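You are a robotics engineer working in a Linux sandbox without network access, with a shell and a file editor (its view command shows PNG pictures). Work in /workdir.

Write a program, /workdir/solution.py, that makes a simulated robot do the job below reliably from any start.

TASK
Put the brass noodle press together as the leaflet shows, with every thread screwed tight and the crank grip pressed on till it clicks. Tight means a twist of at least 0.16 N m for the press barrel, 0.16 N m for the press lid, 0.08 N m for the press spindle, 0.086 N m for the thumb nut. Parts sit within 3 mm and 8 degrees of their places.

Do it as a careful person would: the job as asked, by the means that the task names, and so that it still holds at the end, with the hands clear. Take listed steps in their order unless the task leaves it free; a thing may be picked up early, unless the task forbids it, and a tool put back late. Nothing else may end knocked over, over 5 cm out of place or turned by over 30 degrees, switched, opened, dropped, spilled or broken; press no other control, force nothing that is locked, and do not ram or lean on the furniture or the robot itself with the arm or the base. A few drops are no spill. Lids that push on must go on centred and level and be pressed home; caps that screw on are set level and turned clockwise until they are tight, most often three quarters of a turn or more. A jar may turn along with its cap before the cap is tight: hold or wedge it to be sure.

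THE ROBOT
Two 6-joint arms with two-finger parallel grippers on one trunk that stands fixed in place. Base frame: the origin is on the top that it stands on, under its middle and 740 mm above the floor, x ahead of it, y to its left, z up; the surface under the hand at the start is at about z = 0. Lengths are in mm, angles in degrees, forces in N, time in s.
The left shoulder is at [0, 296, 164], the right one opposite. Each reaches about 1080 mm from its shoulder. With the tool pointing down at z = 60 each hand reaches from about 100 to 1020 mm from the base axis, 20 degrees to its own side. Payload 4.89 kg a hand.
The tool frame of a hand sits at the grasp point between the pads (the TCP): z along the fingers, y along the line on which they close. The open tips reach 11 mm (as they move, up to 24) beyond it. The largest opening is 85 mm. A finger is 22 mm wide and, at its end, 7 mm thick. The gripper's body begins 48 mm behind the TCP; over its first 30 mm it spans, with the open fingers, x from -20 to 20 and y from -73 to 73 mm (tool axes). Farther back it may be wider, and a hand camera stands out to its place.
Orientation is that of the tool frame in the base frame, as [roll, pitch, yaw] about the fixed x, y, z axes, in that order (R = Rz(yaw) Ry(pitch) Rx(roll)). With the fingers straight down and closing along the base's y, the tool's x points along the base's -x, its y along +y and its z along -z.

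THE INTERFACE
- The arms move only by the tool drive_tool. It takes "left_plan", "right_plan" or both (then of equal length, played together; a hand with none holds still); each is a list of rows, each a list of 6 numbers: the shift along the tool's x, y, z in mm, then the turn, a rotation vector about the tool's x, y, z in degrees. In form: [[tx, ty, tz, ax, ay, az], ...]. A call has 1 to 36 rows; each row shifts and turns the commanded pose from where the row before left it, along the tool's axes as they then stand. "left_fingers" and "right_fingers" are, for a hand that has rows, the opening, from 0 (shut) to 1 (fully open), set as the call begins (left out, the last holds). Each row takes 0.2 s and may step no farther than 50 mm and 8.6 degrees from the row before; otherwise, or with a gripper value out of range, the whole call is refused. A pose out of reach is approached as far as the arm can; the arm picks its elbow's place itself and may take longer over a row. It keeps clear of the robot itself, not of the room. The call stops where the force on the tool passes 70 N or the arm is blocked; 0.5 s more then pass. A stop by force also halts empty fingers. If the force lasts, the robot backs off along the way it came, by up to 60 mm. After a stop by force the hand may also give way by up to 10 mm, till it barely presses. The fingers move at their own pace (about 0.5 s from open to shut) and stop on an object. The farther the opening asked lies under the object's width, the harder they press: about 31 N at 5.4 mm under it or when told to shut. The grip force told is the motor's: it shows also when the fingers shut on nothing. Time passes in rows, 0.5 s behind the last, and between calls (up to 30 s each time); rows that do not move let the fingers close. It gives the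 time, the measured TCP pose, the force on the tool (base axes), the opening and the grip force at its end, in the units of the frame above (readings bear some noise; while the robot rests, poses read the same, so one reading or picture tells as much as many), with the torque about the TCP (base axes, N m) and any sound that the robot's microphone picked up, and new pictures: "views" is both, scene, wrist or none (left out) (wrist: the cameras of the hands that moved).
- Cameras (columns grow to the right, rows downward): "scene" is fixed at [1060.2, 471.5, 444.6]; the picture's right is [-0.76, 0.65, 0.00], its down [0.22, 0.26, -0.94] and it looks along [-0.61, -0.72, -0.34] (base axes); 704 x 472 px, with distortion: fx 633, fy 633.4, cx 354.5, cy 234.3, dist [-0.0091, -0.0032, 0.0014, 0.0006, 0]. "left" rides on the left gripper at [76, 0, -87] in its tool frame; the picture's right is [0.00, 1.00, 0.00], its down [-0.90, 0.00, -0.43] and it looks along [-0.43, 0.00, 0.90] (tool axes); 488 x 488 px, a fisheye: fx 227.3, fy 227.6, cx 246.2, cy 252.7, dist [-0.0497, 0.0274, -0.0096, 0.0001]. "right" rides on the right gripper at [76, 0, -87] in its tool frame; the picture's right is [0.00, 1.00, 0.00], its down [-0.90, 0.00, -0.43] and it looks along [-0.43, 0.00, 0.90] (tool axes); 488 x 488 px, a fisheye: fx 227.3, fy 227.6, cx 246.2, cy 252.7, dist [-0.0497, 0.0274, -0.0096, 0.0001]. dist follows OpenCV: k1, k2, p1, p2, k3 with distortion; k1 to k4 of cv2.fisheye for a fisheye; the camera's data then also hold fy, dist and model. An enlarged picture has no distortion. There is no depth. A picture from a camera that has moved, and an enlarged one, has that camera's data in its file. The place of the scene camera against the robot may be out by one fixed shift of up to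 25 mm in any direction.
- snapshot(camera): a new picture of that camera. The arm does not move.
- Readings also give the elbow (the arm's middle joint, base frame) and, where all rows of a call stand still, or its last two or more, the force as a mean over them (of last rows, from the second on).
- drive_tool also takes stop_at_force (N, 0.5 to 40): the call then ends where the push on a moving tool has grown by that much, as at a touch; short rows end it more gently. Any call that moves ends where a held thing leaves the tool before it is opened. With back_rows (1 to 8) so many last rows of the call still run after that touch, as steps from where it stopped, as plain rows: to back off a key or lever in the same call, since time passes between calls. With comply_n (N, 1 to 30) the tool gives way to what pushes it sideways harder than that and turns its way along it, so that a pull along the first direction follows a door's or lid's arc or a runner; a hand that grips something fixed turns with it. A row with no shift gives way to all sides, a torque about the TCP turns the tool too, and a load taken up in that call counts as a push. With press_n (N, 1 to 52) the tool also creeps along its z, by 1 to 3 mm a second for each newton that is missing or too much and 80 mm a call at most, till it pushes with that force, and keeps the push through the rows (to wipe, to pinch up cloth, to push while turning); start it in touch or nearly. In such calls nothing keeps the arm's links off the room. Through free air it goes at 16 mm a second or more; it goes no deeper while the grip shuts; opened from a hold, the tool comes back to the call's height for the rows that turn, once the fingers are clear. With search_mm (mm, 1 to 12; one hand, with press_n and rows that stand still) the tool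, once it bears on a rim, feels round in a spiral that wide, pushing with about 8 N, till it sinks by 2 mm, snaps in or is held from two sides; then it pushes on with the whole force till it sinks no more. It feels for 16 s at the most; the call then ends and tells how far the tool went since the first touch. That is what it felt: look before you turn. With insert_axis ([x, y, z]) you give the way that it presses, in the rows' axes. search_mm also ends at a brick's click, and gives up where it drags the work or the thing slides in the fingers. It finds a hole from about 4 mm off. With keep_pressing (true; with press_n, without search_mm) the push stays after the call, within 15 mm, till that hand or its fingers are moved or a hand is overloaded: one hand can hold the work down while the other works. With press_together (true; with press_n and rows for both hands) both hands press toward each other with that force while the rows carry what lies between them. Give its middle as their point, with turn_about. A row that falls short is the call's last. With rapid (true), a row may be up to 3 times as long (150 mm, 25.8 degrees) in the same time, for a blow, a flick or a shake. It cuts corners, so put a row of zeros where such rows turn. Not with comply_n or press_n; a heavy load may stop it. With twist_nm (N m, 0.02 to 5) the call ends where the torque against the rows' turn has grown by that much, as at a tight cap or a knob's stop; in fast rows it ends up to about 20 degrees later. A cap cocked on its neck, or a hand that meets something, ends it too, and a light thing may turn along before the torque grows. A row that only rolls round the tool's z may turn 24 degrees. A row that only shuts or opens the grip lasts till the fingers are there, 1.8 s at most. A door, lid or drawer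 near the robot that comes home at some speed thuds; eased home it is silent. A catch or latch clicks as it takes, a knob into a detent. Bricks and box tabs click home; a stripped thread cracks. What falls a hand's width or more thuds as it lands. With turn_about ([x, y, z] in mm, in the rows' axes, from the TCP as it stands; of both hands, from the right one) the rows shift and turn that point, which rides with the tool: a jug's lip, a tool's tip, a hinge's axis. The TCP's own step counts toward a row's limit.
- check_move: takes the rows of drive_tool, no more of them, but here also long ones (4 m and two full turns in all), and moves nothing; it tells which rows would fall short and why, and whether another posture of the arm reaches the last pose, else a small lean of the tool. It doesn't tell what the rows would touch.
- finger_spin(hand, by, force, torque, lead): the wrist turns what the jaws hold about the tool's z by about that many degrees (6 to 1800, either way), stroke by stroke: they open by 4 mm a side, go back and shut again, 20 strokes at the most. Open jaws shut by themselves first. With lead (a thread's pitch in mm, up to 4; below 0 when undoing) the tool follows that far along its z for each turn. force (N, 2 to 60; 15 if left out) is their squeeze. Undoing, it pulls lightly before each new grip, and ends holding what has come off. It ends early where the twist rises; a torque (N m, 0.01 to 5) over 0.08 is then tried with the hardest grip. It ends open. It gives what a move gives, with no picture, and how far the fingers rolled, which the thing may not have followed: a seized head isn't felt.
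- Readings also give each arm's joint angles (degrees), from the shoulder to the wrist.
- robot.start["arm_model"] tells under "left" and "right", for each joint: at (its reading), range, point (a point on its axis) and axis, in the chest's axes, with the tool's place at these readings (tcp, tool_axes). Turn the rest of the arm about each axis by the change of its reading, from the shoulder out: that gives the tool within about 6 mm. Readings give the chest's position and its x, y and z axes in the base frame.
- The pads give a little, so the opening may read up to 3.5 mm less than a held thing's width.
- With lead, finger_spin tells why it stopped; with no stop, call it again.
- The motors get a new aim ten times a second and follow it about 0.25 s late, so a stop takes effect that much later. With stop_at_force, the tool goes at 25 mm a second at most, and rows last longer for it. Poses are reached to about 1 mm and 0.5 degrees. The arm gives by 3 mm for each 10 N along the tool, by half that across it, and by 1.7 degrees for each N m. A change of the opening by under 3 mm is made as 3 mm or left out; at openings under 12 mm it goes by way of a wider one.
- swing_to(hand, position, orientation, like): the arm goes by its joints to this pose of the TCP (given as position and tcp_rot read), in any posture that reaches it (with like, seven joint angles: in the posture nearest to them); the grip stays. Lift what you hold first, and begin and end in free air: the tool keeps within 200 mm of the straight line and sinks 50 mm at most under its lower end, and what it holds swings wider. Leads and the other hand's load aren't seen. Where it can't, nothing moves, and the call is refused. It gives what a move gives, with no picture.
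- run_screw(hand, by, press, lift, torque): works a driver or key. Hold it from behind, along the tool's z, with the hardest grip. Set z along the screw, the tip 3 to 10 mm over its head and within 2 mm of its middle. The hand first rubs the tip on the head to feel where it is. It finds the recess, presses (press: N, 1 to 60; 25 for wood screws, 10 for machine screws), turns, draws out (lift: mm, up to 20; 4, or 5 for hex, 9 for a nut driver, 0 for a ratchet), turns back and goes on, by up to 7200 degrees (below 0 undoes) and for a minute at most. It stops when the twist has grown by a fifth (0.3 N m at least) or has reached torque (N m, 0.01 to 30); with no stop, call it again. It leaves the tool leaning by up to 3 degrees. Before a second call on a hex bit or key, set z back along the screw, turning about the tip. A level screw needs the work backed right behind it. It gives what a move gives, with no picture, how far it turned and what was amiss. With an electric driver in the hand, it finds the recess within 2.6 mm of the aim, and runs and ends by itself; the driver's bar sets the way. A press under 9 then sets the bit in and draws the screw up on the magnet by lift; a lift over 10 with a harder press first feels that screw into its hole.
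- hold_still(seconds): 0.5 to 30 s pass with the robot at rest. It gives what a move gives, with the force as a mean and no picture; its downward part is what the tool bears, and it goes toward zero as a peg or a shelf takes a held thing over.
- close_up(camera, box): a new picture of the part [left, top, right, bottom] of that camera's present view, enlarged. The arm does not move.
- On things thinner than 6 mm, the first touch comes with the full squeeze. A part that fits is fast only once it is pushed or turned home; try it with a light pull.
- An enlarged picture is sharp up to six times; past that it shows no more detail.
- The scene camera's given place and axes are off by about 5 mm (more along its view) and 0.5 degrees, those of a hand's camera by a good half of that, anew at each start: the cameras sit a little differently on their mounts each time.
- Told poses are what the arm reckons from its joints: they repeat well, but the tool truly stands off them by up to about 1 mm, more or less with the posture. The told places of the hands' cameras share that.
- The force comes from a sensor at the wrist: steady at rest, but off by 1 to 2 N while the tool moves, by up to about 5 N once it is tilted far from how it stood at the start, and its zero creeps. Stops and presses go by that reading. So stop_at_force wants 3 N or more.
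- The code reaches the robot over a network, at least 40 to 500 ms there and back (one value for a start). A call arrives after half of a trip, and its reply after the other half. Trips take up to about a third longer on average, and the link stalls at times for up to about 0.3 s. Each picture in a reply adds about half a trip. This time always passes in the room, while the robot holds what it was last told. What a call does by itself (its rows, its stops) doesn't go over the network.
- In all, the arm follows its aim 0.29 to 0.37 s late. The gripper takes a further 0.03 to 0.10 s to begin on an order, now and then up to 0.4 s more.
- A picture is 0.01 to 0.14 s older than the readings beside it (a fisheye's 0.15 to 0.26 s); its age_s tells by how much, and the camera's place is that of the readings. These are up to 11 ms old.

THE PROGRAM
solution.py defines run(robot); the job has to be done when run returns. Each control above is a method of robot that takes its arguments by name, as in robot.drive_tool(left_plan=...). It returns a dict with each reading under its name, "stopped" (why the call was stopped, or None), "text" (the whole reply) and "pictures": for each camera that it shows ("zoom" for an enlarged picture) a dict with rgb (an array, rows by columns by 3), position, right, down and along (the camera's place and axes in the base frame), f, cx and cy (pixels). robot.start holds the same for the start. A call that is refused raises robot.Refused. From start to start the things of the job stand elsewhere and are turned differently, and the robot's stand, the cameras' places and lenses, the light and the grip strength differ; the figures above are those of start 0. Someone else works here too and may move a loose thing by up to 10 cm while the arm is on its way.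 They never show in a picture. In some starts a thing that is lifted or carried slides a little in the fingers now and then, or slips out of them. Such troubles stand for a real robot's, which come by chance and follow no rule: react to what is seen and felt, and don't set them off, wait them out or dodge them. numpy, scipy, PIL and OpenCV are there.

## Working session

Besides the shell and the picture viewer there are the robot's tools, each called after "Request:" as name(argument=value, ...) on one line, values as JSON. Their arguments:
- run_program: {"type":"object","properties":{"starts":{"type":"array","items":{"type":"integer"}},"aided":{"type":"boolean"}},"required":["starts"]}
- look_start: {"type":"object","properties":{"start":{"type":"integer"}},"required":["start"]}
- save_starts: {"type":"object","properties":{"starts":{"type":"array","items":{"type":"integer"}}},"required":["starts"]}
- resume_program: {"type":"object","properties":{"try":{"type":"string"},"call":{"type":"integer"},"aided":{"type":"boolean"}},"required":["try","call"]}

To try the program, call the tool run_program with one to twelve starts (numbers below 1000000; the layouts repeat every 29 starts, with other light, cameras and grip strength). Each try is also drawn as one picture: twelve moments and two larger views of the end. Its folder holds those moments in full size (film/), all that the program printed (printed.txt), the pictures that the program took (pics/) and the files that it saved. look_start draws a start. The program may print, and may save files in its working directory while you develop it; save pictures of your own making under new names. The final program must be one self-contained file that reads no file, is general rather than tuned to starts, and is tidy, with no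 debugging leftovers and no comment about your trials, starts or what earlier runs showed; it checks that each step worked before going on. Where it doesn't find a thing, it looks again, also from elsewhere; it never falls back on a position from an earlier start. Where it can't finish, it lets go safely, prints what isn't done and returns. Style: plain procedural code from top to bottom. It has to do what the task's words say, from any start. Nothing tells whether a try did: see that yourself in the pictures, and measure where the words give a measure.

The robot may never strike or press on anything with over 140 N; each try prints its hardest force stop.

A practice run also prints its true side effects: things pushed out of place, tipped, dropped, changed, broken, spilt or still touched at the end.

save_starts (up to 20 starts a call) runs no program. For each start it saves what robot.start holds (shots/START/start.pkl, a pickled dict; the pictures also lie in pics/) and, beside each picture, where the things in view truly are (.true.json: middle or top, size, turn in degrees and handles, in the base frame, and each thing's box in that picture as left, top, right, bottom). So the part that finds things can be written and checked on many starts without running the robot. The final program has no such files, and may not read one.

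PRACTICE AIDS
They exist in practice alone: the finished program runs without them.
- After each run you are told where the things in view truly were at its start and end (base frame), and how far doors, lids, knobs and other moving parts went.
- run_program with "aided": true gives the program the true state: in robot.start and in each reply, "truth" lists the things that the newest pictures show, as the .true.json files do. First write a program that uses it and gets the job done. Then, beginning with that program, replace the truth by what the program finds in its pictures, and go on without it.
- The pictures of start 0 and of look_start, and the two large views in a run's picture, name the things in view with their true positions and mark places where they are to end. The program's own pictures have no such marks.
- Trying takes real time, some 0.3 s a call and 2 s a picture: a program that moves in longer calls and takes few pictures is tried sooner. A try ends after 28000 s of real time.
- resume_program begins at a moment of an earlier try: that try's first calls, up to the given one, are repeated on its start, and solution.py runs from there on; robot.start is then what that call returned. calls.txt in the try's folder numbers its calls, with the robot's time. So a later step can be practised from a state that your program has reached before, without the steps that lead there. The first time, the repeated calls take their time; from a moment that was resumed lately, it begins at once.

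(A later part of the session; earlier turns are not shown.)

```bash
cd /workdir; ls; wc -l src/*.py; cat src/b_motion.py
```

```text
dev
pics
runs
shots
solution.py
src
start0
tmp
   50 src/a1_head.py
   55 src/a2_shapes.py
  307 src/b_motion.py
  214 src/c1_fit.py
  136 src/c2_find.py
  244 src/c3_see.py
  162 src/c4_lost.py
  474 src/d_job.py
 1642 total
# ---------------------------------------------------------------- moving

def read(reply):
    state.update(reply)
    world['clicked'] = world.get('clicked') or 'snap' in reply['text'] or 'click' in reply['text']
    return reply


def reading(name):
    return state[world['hand'] + '_' + name]


def measured(hand=None):
    hand = hand or world['hand']
    turn = Rotation.from_euler('xyz', state[hand + '_tcp_rot'], degrees=True)
    return np.array(state[hand + '_position'], float), turn.as_matrix()


def level(yaw):
    return np.array([np.cos(np.radians(yaw)), np.sin(np.radians(yaw)), 0.0])


def spun(yaw):
    return np.column_stack([level(yaw), level(yaw + 90), UP])


def yaw_of(axes):
    return np.degrees(np.arctan2(axes[1, 0], axes[0, 0]))


def lean_of(axes):
    return np.degrees(np.arccos(np.clip(axes[2, 2], -1, 1)))


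def lean_toward(axes, yaw):
    return np.degrees(np.arctan2(axes[:, 2] @ level(yaw), axes[2, 2]))


def wrap(angle, period=360.0):
    return (angle + period / 2) % period - period / 2


def facing(yaw, tilt=0.0):
    """Tool axes with the fingers down and closing level; a tilt leans the wrist toward the yaw."""
    c, s = np.cos(np.radians(tilt)), np.sin(np.radians(tilt))
    return spun(yaw) @ np.array([[-c, 0, -s], [0, 1, 0], [s, 0, -c]])


def side_of(hand):
    return 1 if hand == 'right' else -1


def angles_of(hand=None):
    """Yaw and tilt of the commanded pose, the yaw counted as the wrist is wound."""
    hand = hand or world['hand']
    axes, joints = aim[hand][1], state[hand + '_joint angles']
    wound = side_of(hand) * (joints[0] - joints[6])
    yaw = np.degrees(np.arctan2(-axes[0, 1], axes[1, 1]))
    return wound + wrap(yaw - wound), np.degrees(np.arcsin(axes[2, 0]))


def tip_reach(opening):
    """How far the finger tips stand out beyond the TCP."""
    return float(np.interp(opening, [0, 10, 25, 40, 55, 70, 85], [24, 24.2, 23.8, 22.4, 19.8, 16.2, 10.9]))


def follow(robot, poses, opening=None, hand=None, **options):
    """Drive through these poses, as a rule one row each. Gives False if a call was stopped."""
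    hand = hand or world['hand']
    rows, (place, axes) = [], aim[hand]
    for next_place, next_axes in poses:
        turn = Rotation.from_matrix(axes.T @ next_axes).as_rotvec(degrees=True)
        shift = axes.T @ (next_place - place)
        only_rolls = np.abs(turn[:2]).max() < 4e-4 and np.linalg.norm(shift) < 0.95
        count = int(np.linalg.norm(turn) / (24.0 if only_rolls else 8.5)) + 1
        for _ in range(count):
            row = np.r_[axes.T @ (next_place - place), turn] / count
            rows.append([round(float(v), 3) + 0.0 for v in row])
            axes = axes @ Rotation.from_rotvec(turn / count, degrees=True).as_matrix()
        place, axes = next_place, next_axes
    if opening is not None:
        options[hand + '_fingers'] = float(np.clip(opening / 85, 0, 1))
    for first in range(0, len(rows), 36):
        reply = read(robot.drive_tool(**{hand + '_plan': rows[first:first + 36]}, **options))
        if reply['stopped']:
            break
    now = measured(hand)
    if reply['stopped'] or 'press_n' in options or np.linalg.norm(now[0] - place) > 4.0:
        aim[hand] = now
    else:
        aim[hand] = (now[0] if len(rows) > 1 and not any(rows[-1]) else place, axes)
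    return not reply['stopped']


def line(start, end, step):
    """Poses on the straight way between two (place, yaw, tilt). An upright hand does the rest of a long roll last."""
    start, end = np.r_[start[0], start[1:]], np.r_[end[0], end[1:]]
    length, roll = np.linalg.norm((end - start)[:3]), end[3] - start[3]
    if start[4] == end[4] == 0:
        count = int(np.ceil(length / step))
        corner = np.r_[end[:3], start[3] + np.clip(roll, -8.4 * count, 8.4 * count), 0.0]
        legs = [(start, corner, count), (corner, end, int(np.ceil(abs(end[3] - corner[3]) / 23.9 - 1e-6)))]
    else:
        legs = [(start, end, int(np.ceil(max(length / step, np.hypot(roll, end[4] - start[4]) / 8.4))))]
    way = [a + (b - a) * (i + 1) / count for a, b, count in legs for i in range(count)]
    return [(w[:3], facing(w[3], w[4])) for w in way]


def stance(hand=None):
    """The commanded pose as (place, yaw, tilt)."""
    yaw, tilt = angles_of(hand)
    return aim[hand or world['hand']][0], yaw, tilt if abs(tilt) > 1 else 0.0


def move(robot, place, yaw, tilt=0.0, step=40.0, rest=0, hand=None, **options):
    """Go straight to a pose and stand still there for some rows."""
    end = (np.array(place, float), yaw, tilt)
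    poses = line(stance(hand), end, step)[:-1] + [(end[0], facing(yaw, tilt))] * (1 + rest)
    return follow(robot, poses, hand=hand, **options)


def straight(start, end, step):
    count = max(1, int(np.ceil(np.linalg.norm(end - start) / step)))
    return [start + (end - start) * (i + 1) / count for i in range(count)]


def shift(robot, place, step=40.0, rest=0, **options):
    """Go straight to a place without turning."""
    start, axes = aim[world['hand']]
    return follow(robot, [(p, axes) for p in straight(start, place, step) + [place] * rest], **options)


def rise(robot, height, **options):
    return shift(robot, aim[world['hand']][0] + height * UP, **options)


def rise_to(robot, height, **options):
    if aim[world['hand']][0][2] < height - 1:
        rise(robot, height - aim[world['hand']][0][2], **options)


def set_fingers(robot, opening):
    follow(robot, [aim[world['hand']]], opening)
    return reading('width')


# ---------------------------------------------------------------- keeping clear

def heading_of(wrist, hand=None):
    """Direction of the arm's plane with the middle of the wrist there."""
    hand = hand or world['hand']
    d = wrist - world['base'][hand]
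    offset = np.arcsin(min(1.0, 134 / np.hypot(d[0], d[1])))
    return np.degrees(np.arctan2(d[1], d[0]) - side_of(hand) * offset)


def hand_balls(opening):
    """Balls (x, y, z, radius) in the tool frame that cover the fingers, the gripper and its camera."""
    half, tip = opening / 2, tip_reach(opening)
    balls = [(0, 0, -75, 32), (76, 0, -92, 28), (45, 0, -112, 22), (-45, 0, -100, 30)]
    balls += [(0, 0, z, 45) for z in (-115, -160, -205)]
    for s in (-1, 1):
        balls += [(x, s * (half + 3.5), tip - 3.5, 3.5) for x in (-7.5, 0, 7.5)]
        balls += [(x, s * (half + 7), tip - z, 7) for x in (-4.5, 4.5) for z in (13, 24, 35)]
        balls += [(x, s * (half + 10), tip - 52, 12) for x in (-9, 9)]
        balls += [(0, s * min(half + 18, 52), tip - 70, 21)]
    return np.array(balls, float)


def arm_balls(place, axes):
    """Balls that cover the arm from the shoulder to the wrist, its heading, and the reach it has to spare."""
    hand = world['hand']
    base, wrist = world['base'][hand], place - 242 * axes[:, 2]
    heading = heading_of(wrist)
    ahead, left = level(heading), level(heading + 90)
    inward = side_of(hand) * left
    link = np.cross(axes[:, 2], left)
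    knee = wrist - 100 * link / np.linalg.norm(link)
    out, up = (knee - base) @ ahead, (knee - base)[2]
    span = np.hypot(out, up)
    lift = np.arctan2(up, out) + np.arccos(np.clip((425 ** 2 + span ** 2 - 392 ** 2) / (850 * span), -1, 1))
    upper = np.cos(lift) * ahead + np.sin(lift) * UP
    elbow, end = base + 425 * upper + 7 * inward, knee - 127 * inward
    balls = [(*(base + 138 * inward + s * upper), 54 if s < 100 else 45) for s in range(0, 425, 15)]
    for a, b, count in ((elbow, end, 10), (end, knee, 4), (knee, wrist, 3)):
        balls += [(*(a + s * (b - a)), 52) for s in np.linspace(0, 1, count)]
    return np.array(balls), heading, min(817 - span, span - 200)


def leaflet_points(middle, yaw):
    """Points on the leaflet's leaning face and on the strut behind it."""
    face = [(x, -94 + 148 * t, 5 + 258 * t) for x in np.linspace(-210, 210, 29) for t in np.linspace(0, 1, 16)]
    strut = [(x, 92 - 72 * t, 200 * t) for x in np.linspace(-120, 120, 9) for t in np.linspace(0.4, 1, 9)]
    return middle + np.array(face + strut) @ spun(yaw).T


def leaflet_gap(place, axes, hand_shape):
    """Room left between the leaflet and the arm, its shoulder drum and the hand."""
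    if 'leaflet' not in world:
        return 100.0
    points, hand = world['leaflet'], world['hand']
    balls, heading, _ = arm_balls(place, axes)
    big = hand_shape[hand_shape[:, 3] > 15]
    balls = np.vstack([balls, np.c_[place + big[:, :3] @ axes.T, big[:, 3]]])
    gap = (np.linalg.norm(points[:, None] - balls[:, :3], axis=2) - balls[:, 3]).min()
    d = (points - world['base'][hand]) @ spun(heading)
    radial, axial = np.hypot(d[:, 0], d[:, 2]) - 62, side_of(hand) * d[:, 1] - 208
    drum = np.where((radial > 0) & (axial > 0), np.hypot(radial, axial), np.maximum(radial, axial))
    return min(gap, drum.min())


def fixtures():
    """Posts (x, y, radius, top) that cover the stand, the board's wooden holders and the higher table beside it."""
    middle, yaw = world['board']
    posts = [(x, y - 10, 24, 28) for x in (-53, 0, 53) for y in (-53, 0, 53)]
    posts += [(130, 70, 22, 40), (280, 10, 4, 34), (220, 20, 4, 30)]
    posts += [(x, y, 6, 20) for x in (173, 223) for y in (-92, -80, -68)]
    posts += [(-402, 170, 18, 120), (-435, 203, 48, 120), (-510, 278, 122, 120), (-520, 275, 45, 215)]
    posts = np.array(posts, float)
    posts[:, :2] = middle[:2] + posts[:, :2] @ spun(yaw)[:2, :2].T
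    return np.vstack([posts, [*places['stand'][0][:2], 43, 68]])


def balls_of(name, pose):
    """Balls (x, y, z, radius) that cover a part."""
    if name == 'crank':
        balls = [(x, y, 4.5, 5.5) for x in np.linspace(-7, 69, 9) for y in (-4.5, 4.5)] + [(CRANK_ARM, 0, 27, 4)]
    else:
        balls, bottom = [], 0.0
        for radius, top in PARTS[name]['bulk']:
            size = min(radius, 6.0)
            heights = np.linspace(bottom + size, max(top - size, bottom + size), 1 + int((top - bottom) / 10))
            balls += [(*((radius - size) * level(a))[:2], z, size) for z in heights for a in range(0, 360, 45)]
            bottom = top
    balls = np.array(balls)
    return np.c_[pose[0] + balls[:, :3] @ pose[1].T, balls[:, 3]]


def base_of(name, pose):
    """The point under the middle of a part, as high as its lowest point."""
    balls = balls_of(name, pose)
    return np.r_[(balls[:, :2].min(axis=0) + balls[:, :2].max(axis=0)) / 2, (balls[:, 2] - balls[:, 3]).min()]


def posts_of(name):
    foot, axes = places[name]
    if name == 'crank' or lean_of(axes) > 5:
        return [(x, y, radius, z + radius) for x, y, z, radius in balls_of(name, places[name])]
    return [(foot[0], foot[1], radius, foot[2] + top) for radius, top in PARTS[name]['bulk']]


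def part_posts(skip=None):
    return np.reshape([post for name in ORDER if name in places and name != skip for post in posts_of(name)], (-1, 4))


def obstacles(skip=None):
    return np.vstack([fixtures(), part_posts(skip)])


def post_gaps(balls, posts):
    """Room between each ball and each post."""
    beside = np.linalg.norm(balls[:, None, :2] - posts[:, :2], axis=2) - posts[:, 2]
    above = balls[:, 2:3] - posts[:, 3]
    return np.where((beside > 0) & (above > 0), np.hypot(beside, above), np.maximum(beside, above)) - balls[:, 3:]


def sight_gaps(points, eye, posts):
    """How far the line from each of these points to the camera stays from all posts."""
    ways = points + np.linspace(0, 0.7, 40)[:, None, None] * (eye - points)
    return np.min([post_gaps(np.c_[way, np.zeros(len(way))], posts).min(axis=1) for way in ways], axis=0)


def arm_strain(place, yaw, tilt, posts):
    """What the arm lacks at this pose in reach, in turn of the wrist and in room, as a cost."""
    axes = facing(yaw, tilt)
    arm, heading, spare = arm_balls(place, axes)
    room = min(post_gaps(arm, posts).min(), (arm[:, 2] - arm[:, 3]).min() - BOARD_TOP)
    return (2 * max(0, 10 - leaflet_gap(place, axes, hand_balls(85))) + 10 * max(0, 15 - min(spare, room))
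            + 0.01 * abs(yaw - heading) + 10 * max(0, abs(yaw - heading) - 171 + 0.2 * abs(tilt)))


def hand_strain(place, yaw, tilt, opening, posts):
    """What the hand lacks in room at this pose, as a cost."""
    shape = hand_balls(opening)
    gap = post_gaps(np.c_[place + shape[:, :3] @ facing(yaw, tilt).T, shape[:, 3]], posts).min()
    return 0.3 * max(0, 15 - gap) + 8 * max(0, 4 - gap)


def travel(robot, place, yaw, tilt=0.0, held=None, rest=0, **options):
    """Go up, over and down to a pose, no higher than it takes to pass over everything.
    A held part keeps the more room, the farther it can slide between the pads."""
    start, end = stance(), (np.array(place, float), yaw, tilt)
    posts = obstacles(held and held['name'])
    shape = hand_balls(max(reading('width'), options.get('opening') or 0))
    floor, room, step = 0.0, 8.0, 30.0 if held else 40.0
    if held:
        part, shape = PARTS[held['name']], np.vstack([shape, balls_of(held['name'], held['pose'])])
        room = max(room, 0.75 * (part['bulk'][-1][1] - part['tips']))
    way = [(start[0], facing(*start[1:]))] + line(start, end, step)
    for point, axes in way + [((a[0] + b[0]) / 2, a[1]) for a, b in zip(way, way[1:])]:
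        balls = np.c_[point + shape[:, :3] @ axes.T, shape[:, 3]]
        near = np.linalg.norm(balls[:, None, :2] - posts[:, :2], axis=2) < posts[:, 2] + balls[:, 3:] + 10
        tops = np.where(near, posts[:, 3], BOARD_TOP).max(axis=1)
        floor = max(floor, point[2] + (tops + room - balls[:, 2] + balls[:, 3]).max())
    above = [(np.r_[p[:2], max(p[2], floor)], *angles) for p, *angles in (start, end)]
    poses = line(start, above[0], step) + line(above[0], above[1], step) + line(above[1], end, step)
    return follow(robot, poses[:-1] + [(end[0], facing(yaw, tilt))] * (1 + rest), **options)
```

```bash
cd /workdir; cat dev/build.sh; cat tmp/t12.py; ls tries 2>/dev/null | tail -30
```

```text
#!/bin/bash
cd /workdir
S="src/a1_head.py src/a2_shapes.py src/b_motion.py src/c1_fit.py src/c2_find.py src/c3_see.py src/c4_lost.py src/d_job.py"
if [ "$1" = final ]; then
  python3 - $S <<'PY'
import sys,re
parts=[re.sub(r'(?m)^\s*log\(.*\n','',open(f).read()).strip('\n') for f in sys.argv[1:]]
open('solution.py','w').write('\n\n\n'.join(parts)+'\n')
PY
else
  for f in $S dev/aid.py $2; do cat $f; echo; echo; done > solution.py
fi
python3 -m py_compile solution.py && rm -rf __pycache__ && wc -l solution.py
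import sys,time,re; sys.path.insert(0,'/workdir/dev')
from lib import *
import lib
runs=[r for p in sys.argv[2:] for r in sorted(glob.glob('/workdir/runs/'+p))][int(sys.argv[1])::2]
for rn in runs:
    G=full(rn); Rot=G['Rotation']; prev=None; out=[]
    if 'leaflet' not in G['world']: print(rn,'no leaflet'); continue
    hb=G['hand_balls'](85)
    for e in load(rn):
        if e['method']=='drive_tool' and 'right_plan' in e['kw'] and prev is not None:
            p,a=prev; gaps=[G['leaflet_gap'](p,a,hb)]
            rows=np.array(e['kw']['right_plan'])
            if np.abs(rows[:,:3]).sum()>30:
                for r in rows:
                    p=p+a@r[:3]; a=a@Rot.from_rotvec(r[3:],degrees=True).as_matrix(); gaps.append(G['leaflet_gap'](p,a,hb))
                m=re.search(r'the right ([a-z ]+) leant on something, up to (\d+)',e['text'])
                if m or min(gaps)<min(gaps[0],gaps[-1],2)-2: out.append('%d%s:%.0f/%.0f/%.0f%s'%(e['t'],e['tag'][:6],gaps[0],min(gaps),gaps[-1],' %s %sN'%(m[1][:5],m[2]) if m else ''))
        if 'right_position' in e: prev=(np.array(e['right_position']),Rot.from_euler('xyz',e['right_tcp_rot'],degrees=True).as_matrix())
    if out: print(rn[-11:],' | '.join(out),flush=True)
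    lib._cache.clear()
```

```bash
cd /workdir; cat src/a1_head.py src/a2_shapes.py src/c1_fit.py
```

```text
"""Assemble the brass noodle press with one arm, guided by its hand camera and its wrist sensor.

Lengths are in mm, angles in degrees. A part's place is the middle of its foot (the crank's: of its square hole).
"""
from itertools import combinations, product

import cv2
import numpy as np
from scipy import ndimage, optimize
from scipy.spatial.transform import Rotation

UP = np.array([0.0, 0.0, 1.0])
BOARD_TOP = 12.0
BOARD_HALF = np.array([360.0, 170.0])
STAND_PLATE = 62.0

ORDER = ['die', 'barrel', 'piston', 'lid', 'spindle', 'crank', 'nut', 'grip']

# width: between the pads; tips, low: height of the finger tips over the foot, upright and tilted;
# belt: (width, height) where it is taken when toppled; bulk: (radius, top) of each tier.
# Heights of the foot on the press: rim, where it first can touch; stop, where it comes to rest; home, when done.
PARTS = {
    'die': dict(width=46.0, tips=8.0, low=4.0, belt=(46, 10), bulk=[(23, 16)],
                rim=68.0, stop=62.0, home=62.0),
    'barrel': dict(width=54.0, tips=62.0, low=62.0, belt=(54, 44), bulk=[(32, 7), (27.5, 85)],
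                   rim=78.0, stop=67.3, home=62.0, pitch=2.0, turns=2.5, twist=0.27),
    'piston': dict(width=16.0, tips=50.0, low=42.0, belt=(16, 40), bulk=[(23, 12), (8, 60.5)],
                   rim=147.0, stop=78.0, home=78.0),
    'lid': dict(width=31.0, tips=17.0, low=16.5, belt=(60, 10), bulk=[(30, 14), (16, 28)],
                rim=147.0, stop=143.3, home=137.4, pitch=2.0, turns=3.0, twist=0.27),
    'spindle': dict(width=25.5, tips=30.0, low=29.0, belt=(26, 33), bulk=[(13, 39.5), (6, 60)],
                    rim=165.0, stop=149.0, home=139.6, pitch=1.5, turns=6.0, twist=0.20),
    'crank': dict(width=18.0, tips=2.5, low=2.5, belt=(7, 21), bulk=[(10, 9)],
                  rim=199.5, stop=179.0, home=179.0),
    'nut': dict(width=25.5, tips=7.0, low=4.0, belt=(26, 11), bulk=[(13, 16)],
                rim=199.5, stop=194.0, home=187.6, pitch=1.0, turns=6.0, twist=0.16),
    'grip': dict(width=22.6, tips=22.0, low=20.0, belt=(23, 29), bulk=[(11.5, 40)],
                 rim=210.0, stop=188.9, home=188.0),
}
TILTS = (-45, 55)    # how far the hand can tilt close over the board
CRANK_ARM = 64.0
CRANK_REST = 20.0

state = {}      # the newest readings
aim = {}        # the commanded pose of each hand
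world = {}      # what has been found: hand, board, leaflet, camera correction
places = {}     # name: (foot, axes) of the stand and of each part, as last seen
fitted = []     # the parts that are on the press


def frame_lines(x0, x1, half, z):
    corners = [(x0, -half, z), (x1, -half, z), (x1, half, z), (x0, half, z)]
    return list(zip(corners, corners[1:] + corners[:1]))


def all_round(shape):
    """A turned shape with the edges that can show from any side: its larger outer corners and its flanks."""
    corners = [(0, shape['profile'][0][1]), *shape['profile'], (0, shape['profile'][-1][1])]
    rings = [b for a, b, c in zip(corners, corners[1:], corners[2:])
             if b[0] > 5 and (b[0] - a[0]) * (c[1] - b[1]) > (b[1] - a[1]) * (c[0] - b[0])]
    return dict(shape, rings=rings, flanks=[(a, b) for a, b in zip(corners, corners[1:]) if b[1] > a[1] + 3])


# profile: (radius, height) corners of the turned body, which may stand off at axis; block: corners of a square body;
# rings, flanks, lines: its edges; pivot: where it is gripped; wobble: how far it can lean between the pads;
# tint: its colour against the felt's; sure: the share of its outline that has to show.
SHAPES = {
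    'stand': dict(profile=[(42, 58), (42, 62), (27, 62), (27, 68), (23.6, 68), (23.6, 62), (18.7, 62), (18.7, 58)],
                  rings=[(42, 62), (18.7, 62)]),
    'die': dict(profile=[(23, 0), (23, 16), (20.5, 16), (20.5, 3)],
                rings=[(23, 16), (20.5, 16), (20.4, 3.2), (1, 3.2)], pivot=[0, 0, 12], tint=[0.2, 0.15, 0]),
    'barrel': dict(profile=[(23.5, 7), (27.5, 7), (27.5, 0), (32, 0), (32, 9), (27, 9), (27, 85), (24.5, 85),
                            (23.5, 83.3), (23.5, 7)],
                   rings=[(27, 85), (24.5, 85), (23.5, 83.3), (32, 9)], flanks=[((27, 9), (27, 85))],
                   pivot=[0, 0, 73], tint=[0.44, -0.75, -1]),
    'piston': dict(profile=[(22, 0), (23, 1.5), (23, 12), (8, 12), (8, 60.5)],
                   rings=[(23, 12), (8, 60.5), (23, 1.5)], flanks=[((8, 12), (8, 60.5))],
                   pivot=[0, 0, 55], wobble=3, tint=[0.2, 0.11, 0.7]),
    'stem': dict(rings=[(8, 60.5)], pivot=[0, 0, 60]),
    'lid': dict(profile=[(5.3, 10), (27.5, 10), (27.5, 0), (30, 0), (30, 14), (15.7, 14), (15.7, 28), (6.3, 28),
                         (5.3, 26.4), (5.3, 10)],
                rings=[(30, 14), (6.3, 28), (5.3, 26.4)], pivot=[0, 0, 22], tint=[0.33, -0.36, 0.45]),
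    'spindle': dict(profile=[(5, 0), (5, 26.4), (12.9, 26.4), (12.9, 39.4), (4.1, 39.4), (4.1, 47), (3, 48.3),
                             (3, 59), (2, 60)],
                    rings=[(12.9, 39.4), (2, 60), (12.9, 26.4)], flanks=[((3, 49), (3, 59)), ((5, 2), (5, 26))],
                    pivot=[0, 0, 35], wobble=3, tint=[0.22, 0.1, 0.3]),
    'crank': dict(profile=[(3.5, 0), (3.5, 20), (2.5, 22)], axis=[CRANK_ARM, 0, 9],
                  rings=[(2.5, 22)], flanks=[((3.5, 0), (3.5, 20))],
                  lines=frame_lines(-11, 73.2, 8.85, 9) + frame_lines(-4.35, 4.3, 4.45, 9),
                  pivot=[10, 0, 6], tint=[0.24, 0.06, 0.3], sure=0.6),
    'nut': dict(profile=[(3.3, 0), (8, 0), (8, 5), (12.85, 5), (12.85, 16), (3.3, 16), (3.3, 0)],
                rings=[(12.85, 16), (3.3, 16), (12.85, 5)], pivot=[0, 0, 11], tint=[0.38, -0.42, 0.25]),
    'grip': dict(profile=[(10, 0), (10, 22), (11.6, 32), (7, 40)], rings=[(11.6, 32), (7, 40), (10, 0)],
                 flanks=[((10, 0), (10, 22)), ((10, 22), (11.6, 32)), ((11.6, 32), (7, 40))],
                 pivot=[0, 0, 32], wobble=3, tint=[1.1, -0.08, -0.6]),
}
SHAPES['square'] = dict(profile=SHAPES['spindle']['profile'], lines=frame_lines(-4.08, 4.08, 4.08, 39.5)
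                        + frame_lines(-4.08, 4.08, 4.08, 47) + frame_lines(-3, 3, 3, 48.3))
SHAPES['pin'] = dict(SHAPES['crank'], lines=frame_lines(40, 72.8, 8.85, 9)[:3])
SHAPES.update({'whole ' + name: all_round(SHAPES[name]) for name in ORDER if name != 'crank'})
SHAPES['whole crank'] = dict(SHAPES['crank'], block=[(-10.8, -8.7, 0.2), (73, 8.7, 8.8)], sure=0.53,
                             lines=SHAPES['crank']['lines'] + frame_lines(-11, 73.2, 8.85, 0)
                             + [((x, y, 0), (x, y, 9)) for x in (-11, 73.2) for y in (-8.85, 8.85)])
SHAPES['whole spindle'].update(flanks=SHAPES['whole spindle']['flanks'][1:], sure=0.36)
FAINT = 0.04    # a colour gradient of this size counts as half an edge
# ---------------------------------------------------------------- fitting a shape to the edges in a picture

def camera_axes(picture):
    return np.column_stack([picture['right'], picture['down'], picture['along']])


def view_of(picture):
    """A picture of the hand camera, placed by the hand's pose at that time and the camera's measured mount."""
    picture = {'fingers': (*measured(), reading('width')), 'edges': {}, **picture}
    (place, tool, _), (eye, turn) = picture['fingers'], world['mount']
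    return dict(picture, position=place + tool @ eye, axes=tool @ turn @ tool.T @ camera_axes(picture))


def view_from(place, tool):
    """The hand camera as it would stand with the hand at this pose."""
    eye, turn = world['mount']
    return dict(world['lens'], position=place + tool @ eye, axes=tool @ turn @ world['lens']['axes'],
                fingers=(place, tool, 85.0))


def snap(robot):
    return view_of(read(robot.snapshot(camera=world['hand']))['pictures'][world['hand']])


def zoom(robot, middle, radius):
    """An enlarged picture of a ball round this point."""
    view = view_from(*measured())
    half = np.clip(radius * scale_of(view, middle), 41, 130)
    u, v = np.clip(pixels(view, middle), half, world['lens']['size'] - half)
    box = [int(round(x)) for x in (u - half, v - half, u + half, v + half)]
    return view_of(read(robot.close_up(camera=world['hand'], box=box))['pictures']['zoom'])


def pixels(view, points):
    d = (points - view['position']) @ view['axes']
    if view.get('model') == 'fisheye':
        off = np.hypot(d[..., 0], d[..., 1]) + 1e-9
        angle = np.arctan2(off, d[..., 2])
        scale = angle * np.polyval([*view['dist'][::-1], 1], angle ** 2) / off
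    else:
        scale = 1 / np.maximum(d[..., 2], 1.0)
    return d[..., :2] * scale[..., None] * [view['f'], view.get('fy', view['f'])] + [view['cx'], view['cy']]


def sample(image, where):
    """The picture's values at these pixels; zero outside."""
    count = where.size // 2
    grid = np.zeros((count // 1000 + 1, 1000, 2), np.float32)
    grid.reshape(-1, 2)[:count] = where.reshape(-1, 2)
    values = cv2.remap(image, grid, None, cv2.INTER_LINEAR).reshape(-1, *image.shape[2:])
    return values[:count].reshape(where.shape[:-1] + image.shape[2:])


def edge_field(image, blur):
    """Per pixel: the doubled angle of the colour gradient as a vector no longer than 1, and the gradient's size."""
    smooth = cv2.GaussianBlur(np.sqrt(image.astype(np.float32) + 10), (0, 0), blur)
    gx, gy = (cv2.Sobel(smooth, cv2.CV_32F, dx, 1 - dx) * blur / 8 for dx in (1, 0))
    c, s = (gx * gx - gy * gy).sum(axis=2), 2 * (gx * gy).sum(axis=2)
    power = np.hypot(c, s)
    return np.dstack([c / (power + FAINT ** 2), s / (power + FAINT ** 2), np.sqrt(power)])


def edges_of(view, blur):
    blur = max(1.0, round(blur * 2) / 2)
    if blur not in view['edges']:
        view['edges'][blur] = edge_field(view['rgb'], blur)
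    return view['edges'][blur]


def solid_of(name):
    """The part's turned body as a table over radius and height, four cells to the mm."""
    shape = SHAPES[name]
    if 'solid' not in shape:
        corners = np.array([(0, shape['profile'][0][1]), *shape['profile'], (0, shape['profile'][-1][1])])
        table = cv2.fillPoly(np.zeros((420, 200), np.uint8), [np.round(4 * corners).astype(np.int32)], 1)
        shape['solid'] = cv2.erode(table, np.ones((3, 3), np.uint8))
    return shape['solid']


def outline(name, pose, view, every=1):
    """Points on the edges of a part that this view shows, and the edges' directions, in the part's own frame."""
    shape, (foot, axes) = SHAPES[name], pose
    axis = np.array(shape.get('axis', [0.0, 0.0, 0.0]))
    eye = (view['position'] - foot) @ axes
    points, ways, lines = [], [], [np.array(ends, float) for ends in shape.get('lines', [])]
    for radius, height in shape.get('rings', []):
        angles = np.linspace(0, 2 * np.pi, int(16 + 2.5 * radius), endpoint=False)
        c, s = np.cos(angles), np.sin(angles)
        points.append(axis + np.c_[radius * c, radius * s, 0 * c + height])
        ways.append(np.c_[-s, c, 0 * c])
    for (r0, z0), (r1, z1) in shape.get('flanks', []):
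        x, y, z = eye - axis
        graze = (r0 + (z - z0) * (r1 - r0) / (z1 - z0)) / np.hypot(x, y)
        for side in (-1, 1) if abs(graze) < 1 else ():
            out = level(np.degrees(np.arctan2(y, x) + side * np.arccos(graze)))
            lines.append(axis + np.array([r0 * out + z0 * UP, r1 * out + z1 * UP]))
    for a, b in lines:
        length = np.linalg.norm(b - a)
        count = int(np.clip(length / 1.5, 3, 30))
        points.append(a + np.outer((np.arange(count) + 0.5) / count, b - a))
        ways.append(np.tile((b - a) / length, (count, 1)))
    points, ways = np.vstack(points)[::every], np.vstack(ways)[::every]
    rays = (eye - points) / np.linalg.norm(eye - points, axis=1, keepdims=True)
    path = points[:, None] + rays[:, None] * np.arange(0.8, 110, 0.8)[:, None]
    hidden = np.zeros(path.shape[:2], bool)
    if 'profile' in shape:
        d = path - axis
        hidden |= sample(solid_of(name), 4 * np.stack([np.hypot(d[..., 0], d[..., 1]), d[..., 2]], -1)) > 0
    if 'block' in shape:
        hidden |= ((path > shape['block'][0]) & (path < shape['block'][1])).all(axis=2)
    if view['fingers']:
        place, tool, opening = view['fingers']
        x, y, z = np.moveaxis((foot + path @ axes.T - place) @ tool, -1, 0)
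        back = tip_reach(opening) + 0.5 - z
        hidden |= (back > 0) & (abs(y) > opening / 2 - 0.5) & (abs(y) < opening / 2 + 9 + 0.4 * back) & (
            abs(x) < np.where(back < 25, 12, 19))
        hidden |= (z < -46) & (abs(x) < 24)
    at = pixels(view, foot + points @ axes.T)
    shown = ~hidden.any(axis=1) & (at.min(axis=1) > 3) & (at.max(axis=1) < len(view['rgb']) - 4)
    return points[shown], ways[shown]


def traced(view, pose, points, ways):
    """Pixels of these outline points and the normals of the outline there."""
    foot, axes = pose
    at, ahead = (pixels(view, foot[..., None, :] + p @ axes.T) for p in (points, points + 0.1 * ways))
    normals = (ahead - at)[..., ::-1] * [1, -1]
    return at, normals / (np.linalg.norm(normals, axis=-1, keepdims=True) + 1e-9)


def agreement(field, normals):
    """How well the edges run along the outline: 1 for a clear edge in line with it."""
    nx, ny = normals[..., 0], normals[..., 1]
    along = field[..., 0] * (nx * nx - ny * ny) + field[..., 1] * 2 * nx * ny
    return np.maximum(along, 0) ** 4 / (np.hypot(field[..., 0], field[..., 1]) ** 3 + 1e-6)


def scale_of(view, point):
    """Pixels to the mm."""
    return view['f'] / np.linalg.norm(point - view['position'])


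def sweep(name, pose, views, shifts, grain):
    """The outline's agreement with the pictures for each of these shifts of a pose."""
    scores, count = 0.0, 1
    for view in views:
        points, ways = outline(name, pose, view, 1 + int(grain))
        if len(points):
            at, normals = traced(view, (pose[0] + shifts, pose[1]), points, ways)
            field = edges_of(view, grain * scale_of(view, pose[0]))
            scores, count = scores + agreement(sample(field, at), normals).sum(axis=1), count + len(points)
    return scores / count + np.zeros(len(shifts))


def nudged(name, pose, change):
    """A pose shifted (mm) and turned (degrees) in its own axes, about the place where it is gripped."""
    pivot = np.array(SHAPES[name].get('pivot', [0, 0, 0]))
    axes = pose[1] @ Rotation.from_rotvec(change[3:], degrees=True).as_matrix()
    return pose[0] + pose[1] @ (change[:3] + pivot) - axes @ pivot, axes


def edge_offsets(view, at, normals, window):
    """How far along each normal the nearest matching edge lies (pixels), and how clear it is."""
    steps = np.arange(-np.ceil(window) - 1, np.ceil(window) + 1.1, 0.5)
    field = sample(edges_of(view, 1.0), at[:, None] + steps[:, None] * normals[:, None])
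    size, clear = field[..., 2], agreement(field, normals[:, None])
    peaks = (size[:, 1:-1] >= size[:, :-2]) & (size[:, 1:-1] > size[:, 2:])
    merit = peaks * (clear * size ** 0.5 * np.exp(-0.5 * (steps / window) ** 2))[:, 1:-1]
    rows, best = np.arange(len(at)), merit.argmax(axis=1) + 1
    a, b, c = size[rows, best - 1], size[rows, best], size[rows, best + 1]
    offsets = steps[best] + np.clip(0.25 * (c - a) / (2 * b - a - c + 1e-9), -0.5, 0.5)
    return offsets, clear[rows, best] * peaks[rows, best - 1]


def settle(name, pose, views, spread):
    """Draw the outline onto the edges, each freedom of the pose held to about its spread (mm, degrees).
    Gives the pose and the share of the outline that lies on edges."""
    spread, change, share = np.array(spread, float), np.zeros(6), 0.0
    for reach in (1.2, 1.0, 0.8, 0.6, 0.45, 0.35, 0.3, 0.3):
        now = nudged(name, pose, change)
        normal, pull, hits = np.eye(6), -change / np.maximum(spread, 1e-9), []
        for view in views:
            points, ways = outline(name, now, view)
            if len(points) < 5:
                continue
            at, normals = traced(view, now, points, ways)
            window = max(1.2, reach * scale_of(view, now[0]))
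            offsets, clear = edge_offsets(view, at, normals, window)
            moved = [traced(view, nudged(name, pose, change + 0.01 * d), points, ways)[0] for d in np.diag(spread)]
            slopes = (100 * (np.array(moved) - at) * normals).sum(axis=2)
            weights = clear / (1 + (2 * offsets / window) ** 2) ** 2 * 150 / (window ** 2 * len(points))
            normal += (slopes * weights) @ slopes.T
            pull += (slopes * weights) @ offsets
            hits += list(clear * (abs(offsets) < window))
        change += spread * np.linalg.solve(normal, pull)
        share = sum(hits) / max(len(hits), 40)
    return nudged(name, pose, change), share


def locate(name, pose, views, span):
    """Find a part within this span of a pose: shifts (mm) and turns (degrees) about its own axes."""
    wide = [2 * s for s in span[:3] if s > 1]
    step = max(0.8, (np.prod(wide) / 1500) ** (1 / max(1, len(wide))))
    ranges = [np.linspace(-s, s, 2 * int(s / d + 0.4) + 1) * (s / d > 0.6) for s, d in zip(span, [step] * 3 + [3] * 3)]
    shifts, turns = (np.stack(np.meshgrid(*part), -1).reshape(-1, 3) for part in (ranges[:3], ranges[3:]))
    found = []
    for turn in turns:
        turned = nudged(name, pose, np.r_[0, 0, 0, turn])
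        scores = sweep(name, turned, views, shifts @ pose[1].T, 0.5 * step)
        found.append((scores.max(), turned[0] + pose[1] @ shifts[scores.argmax()], turned[1]))
    found.sort(key=lambda f: -f[0])
    if step > 1.3:
        return locate(name, found[0][1:], views, np.minimum(span, [1.5 * step] * 3 + [3] * 3))
    return max((settle(name, f[1:], views, span) for f in found[:2]), key=lambda result: result[1])
```

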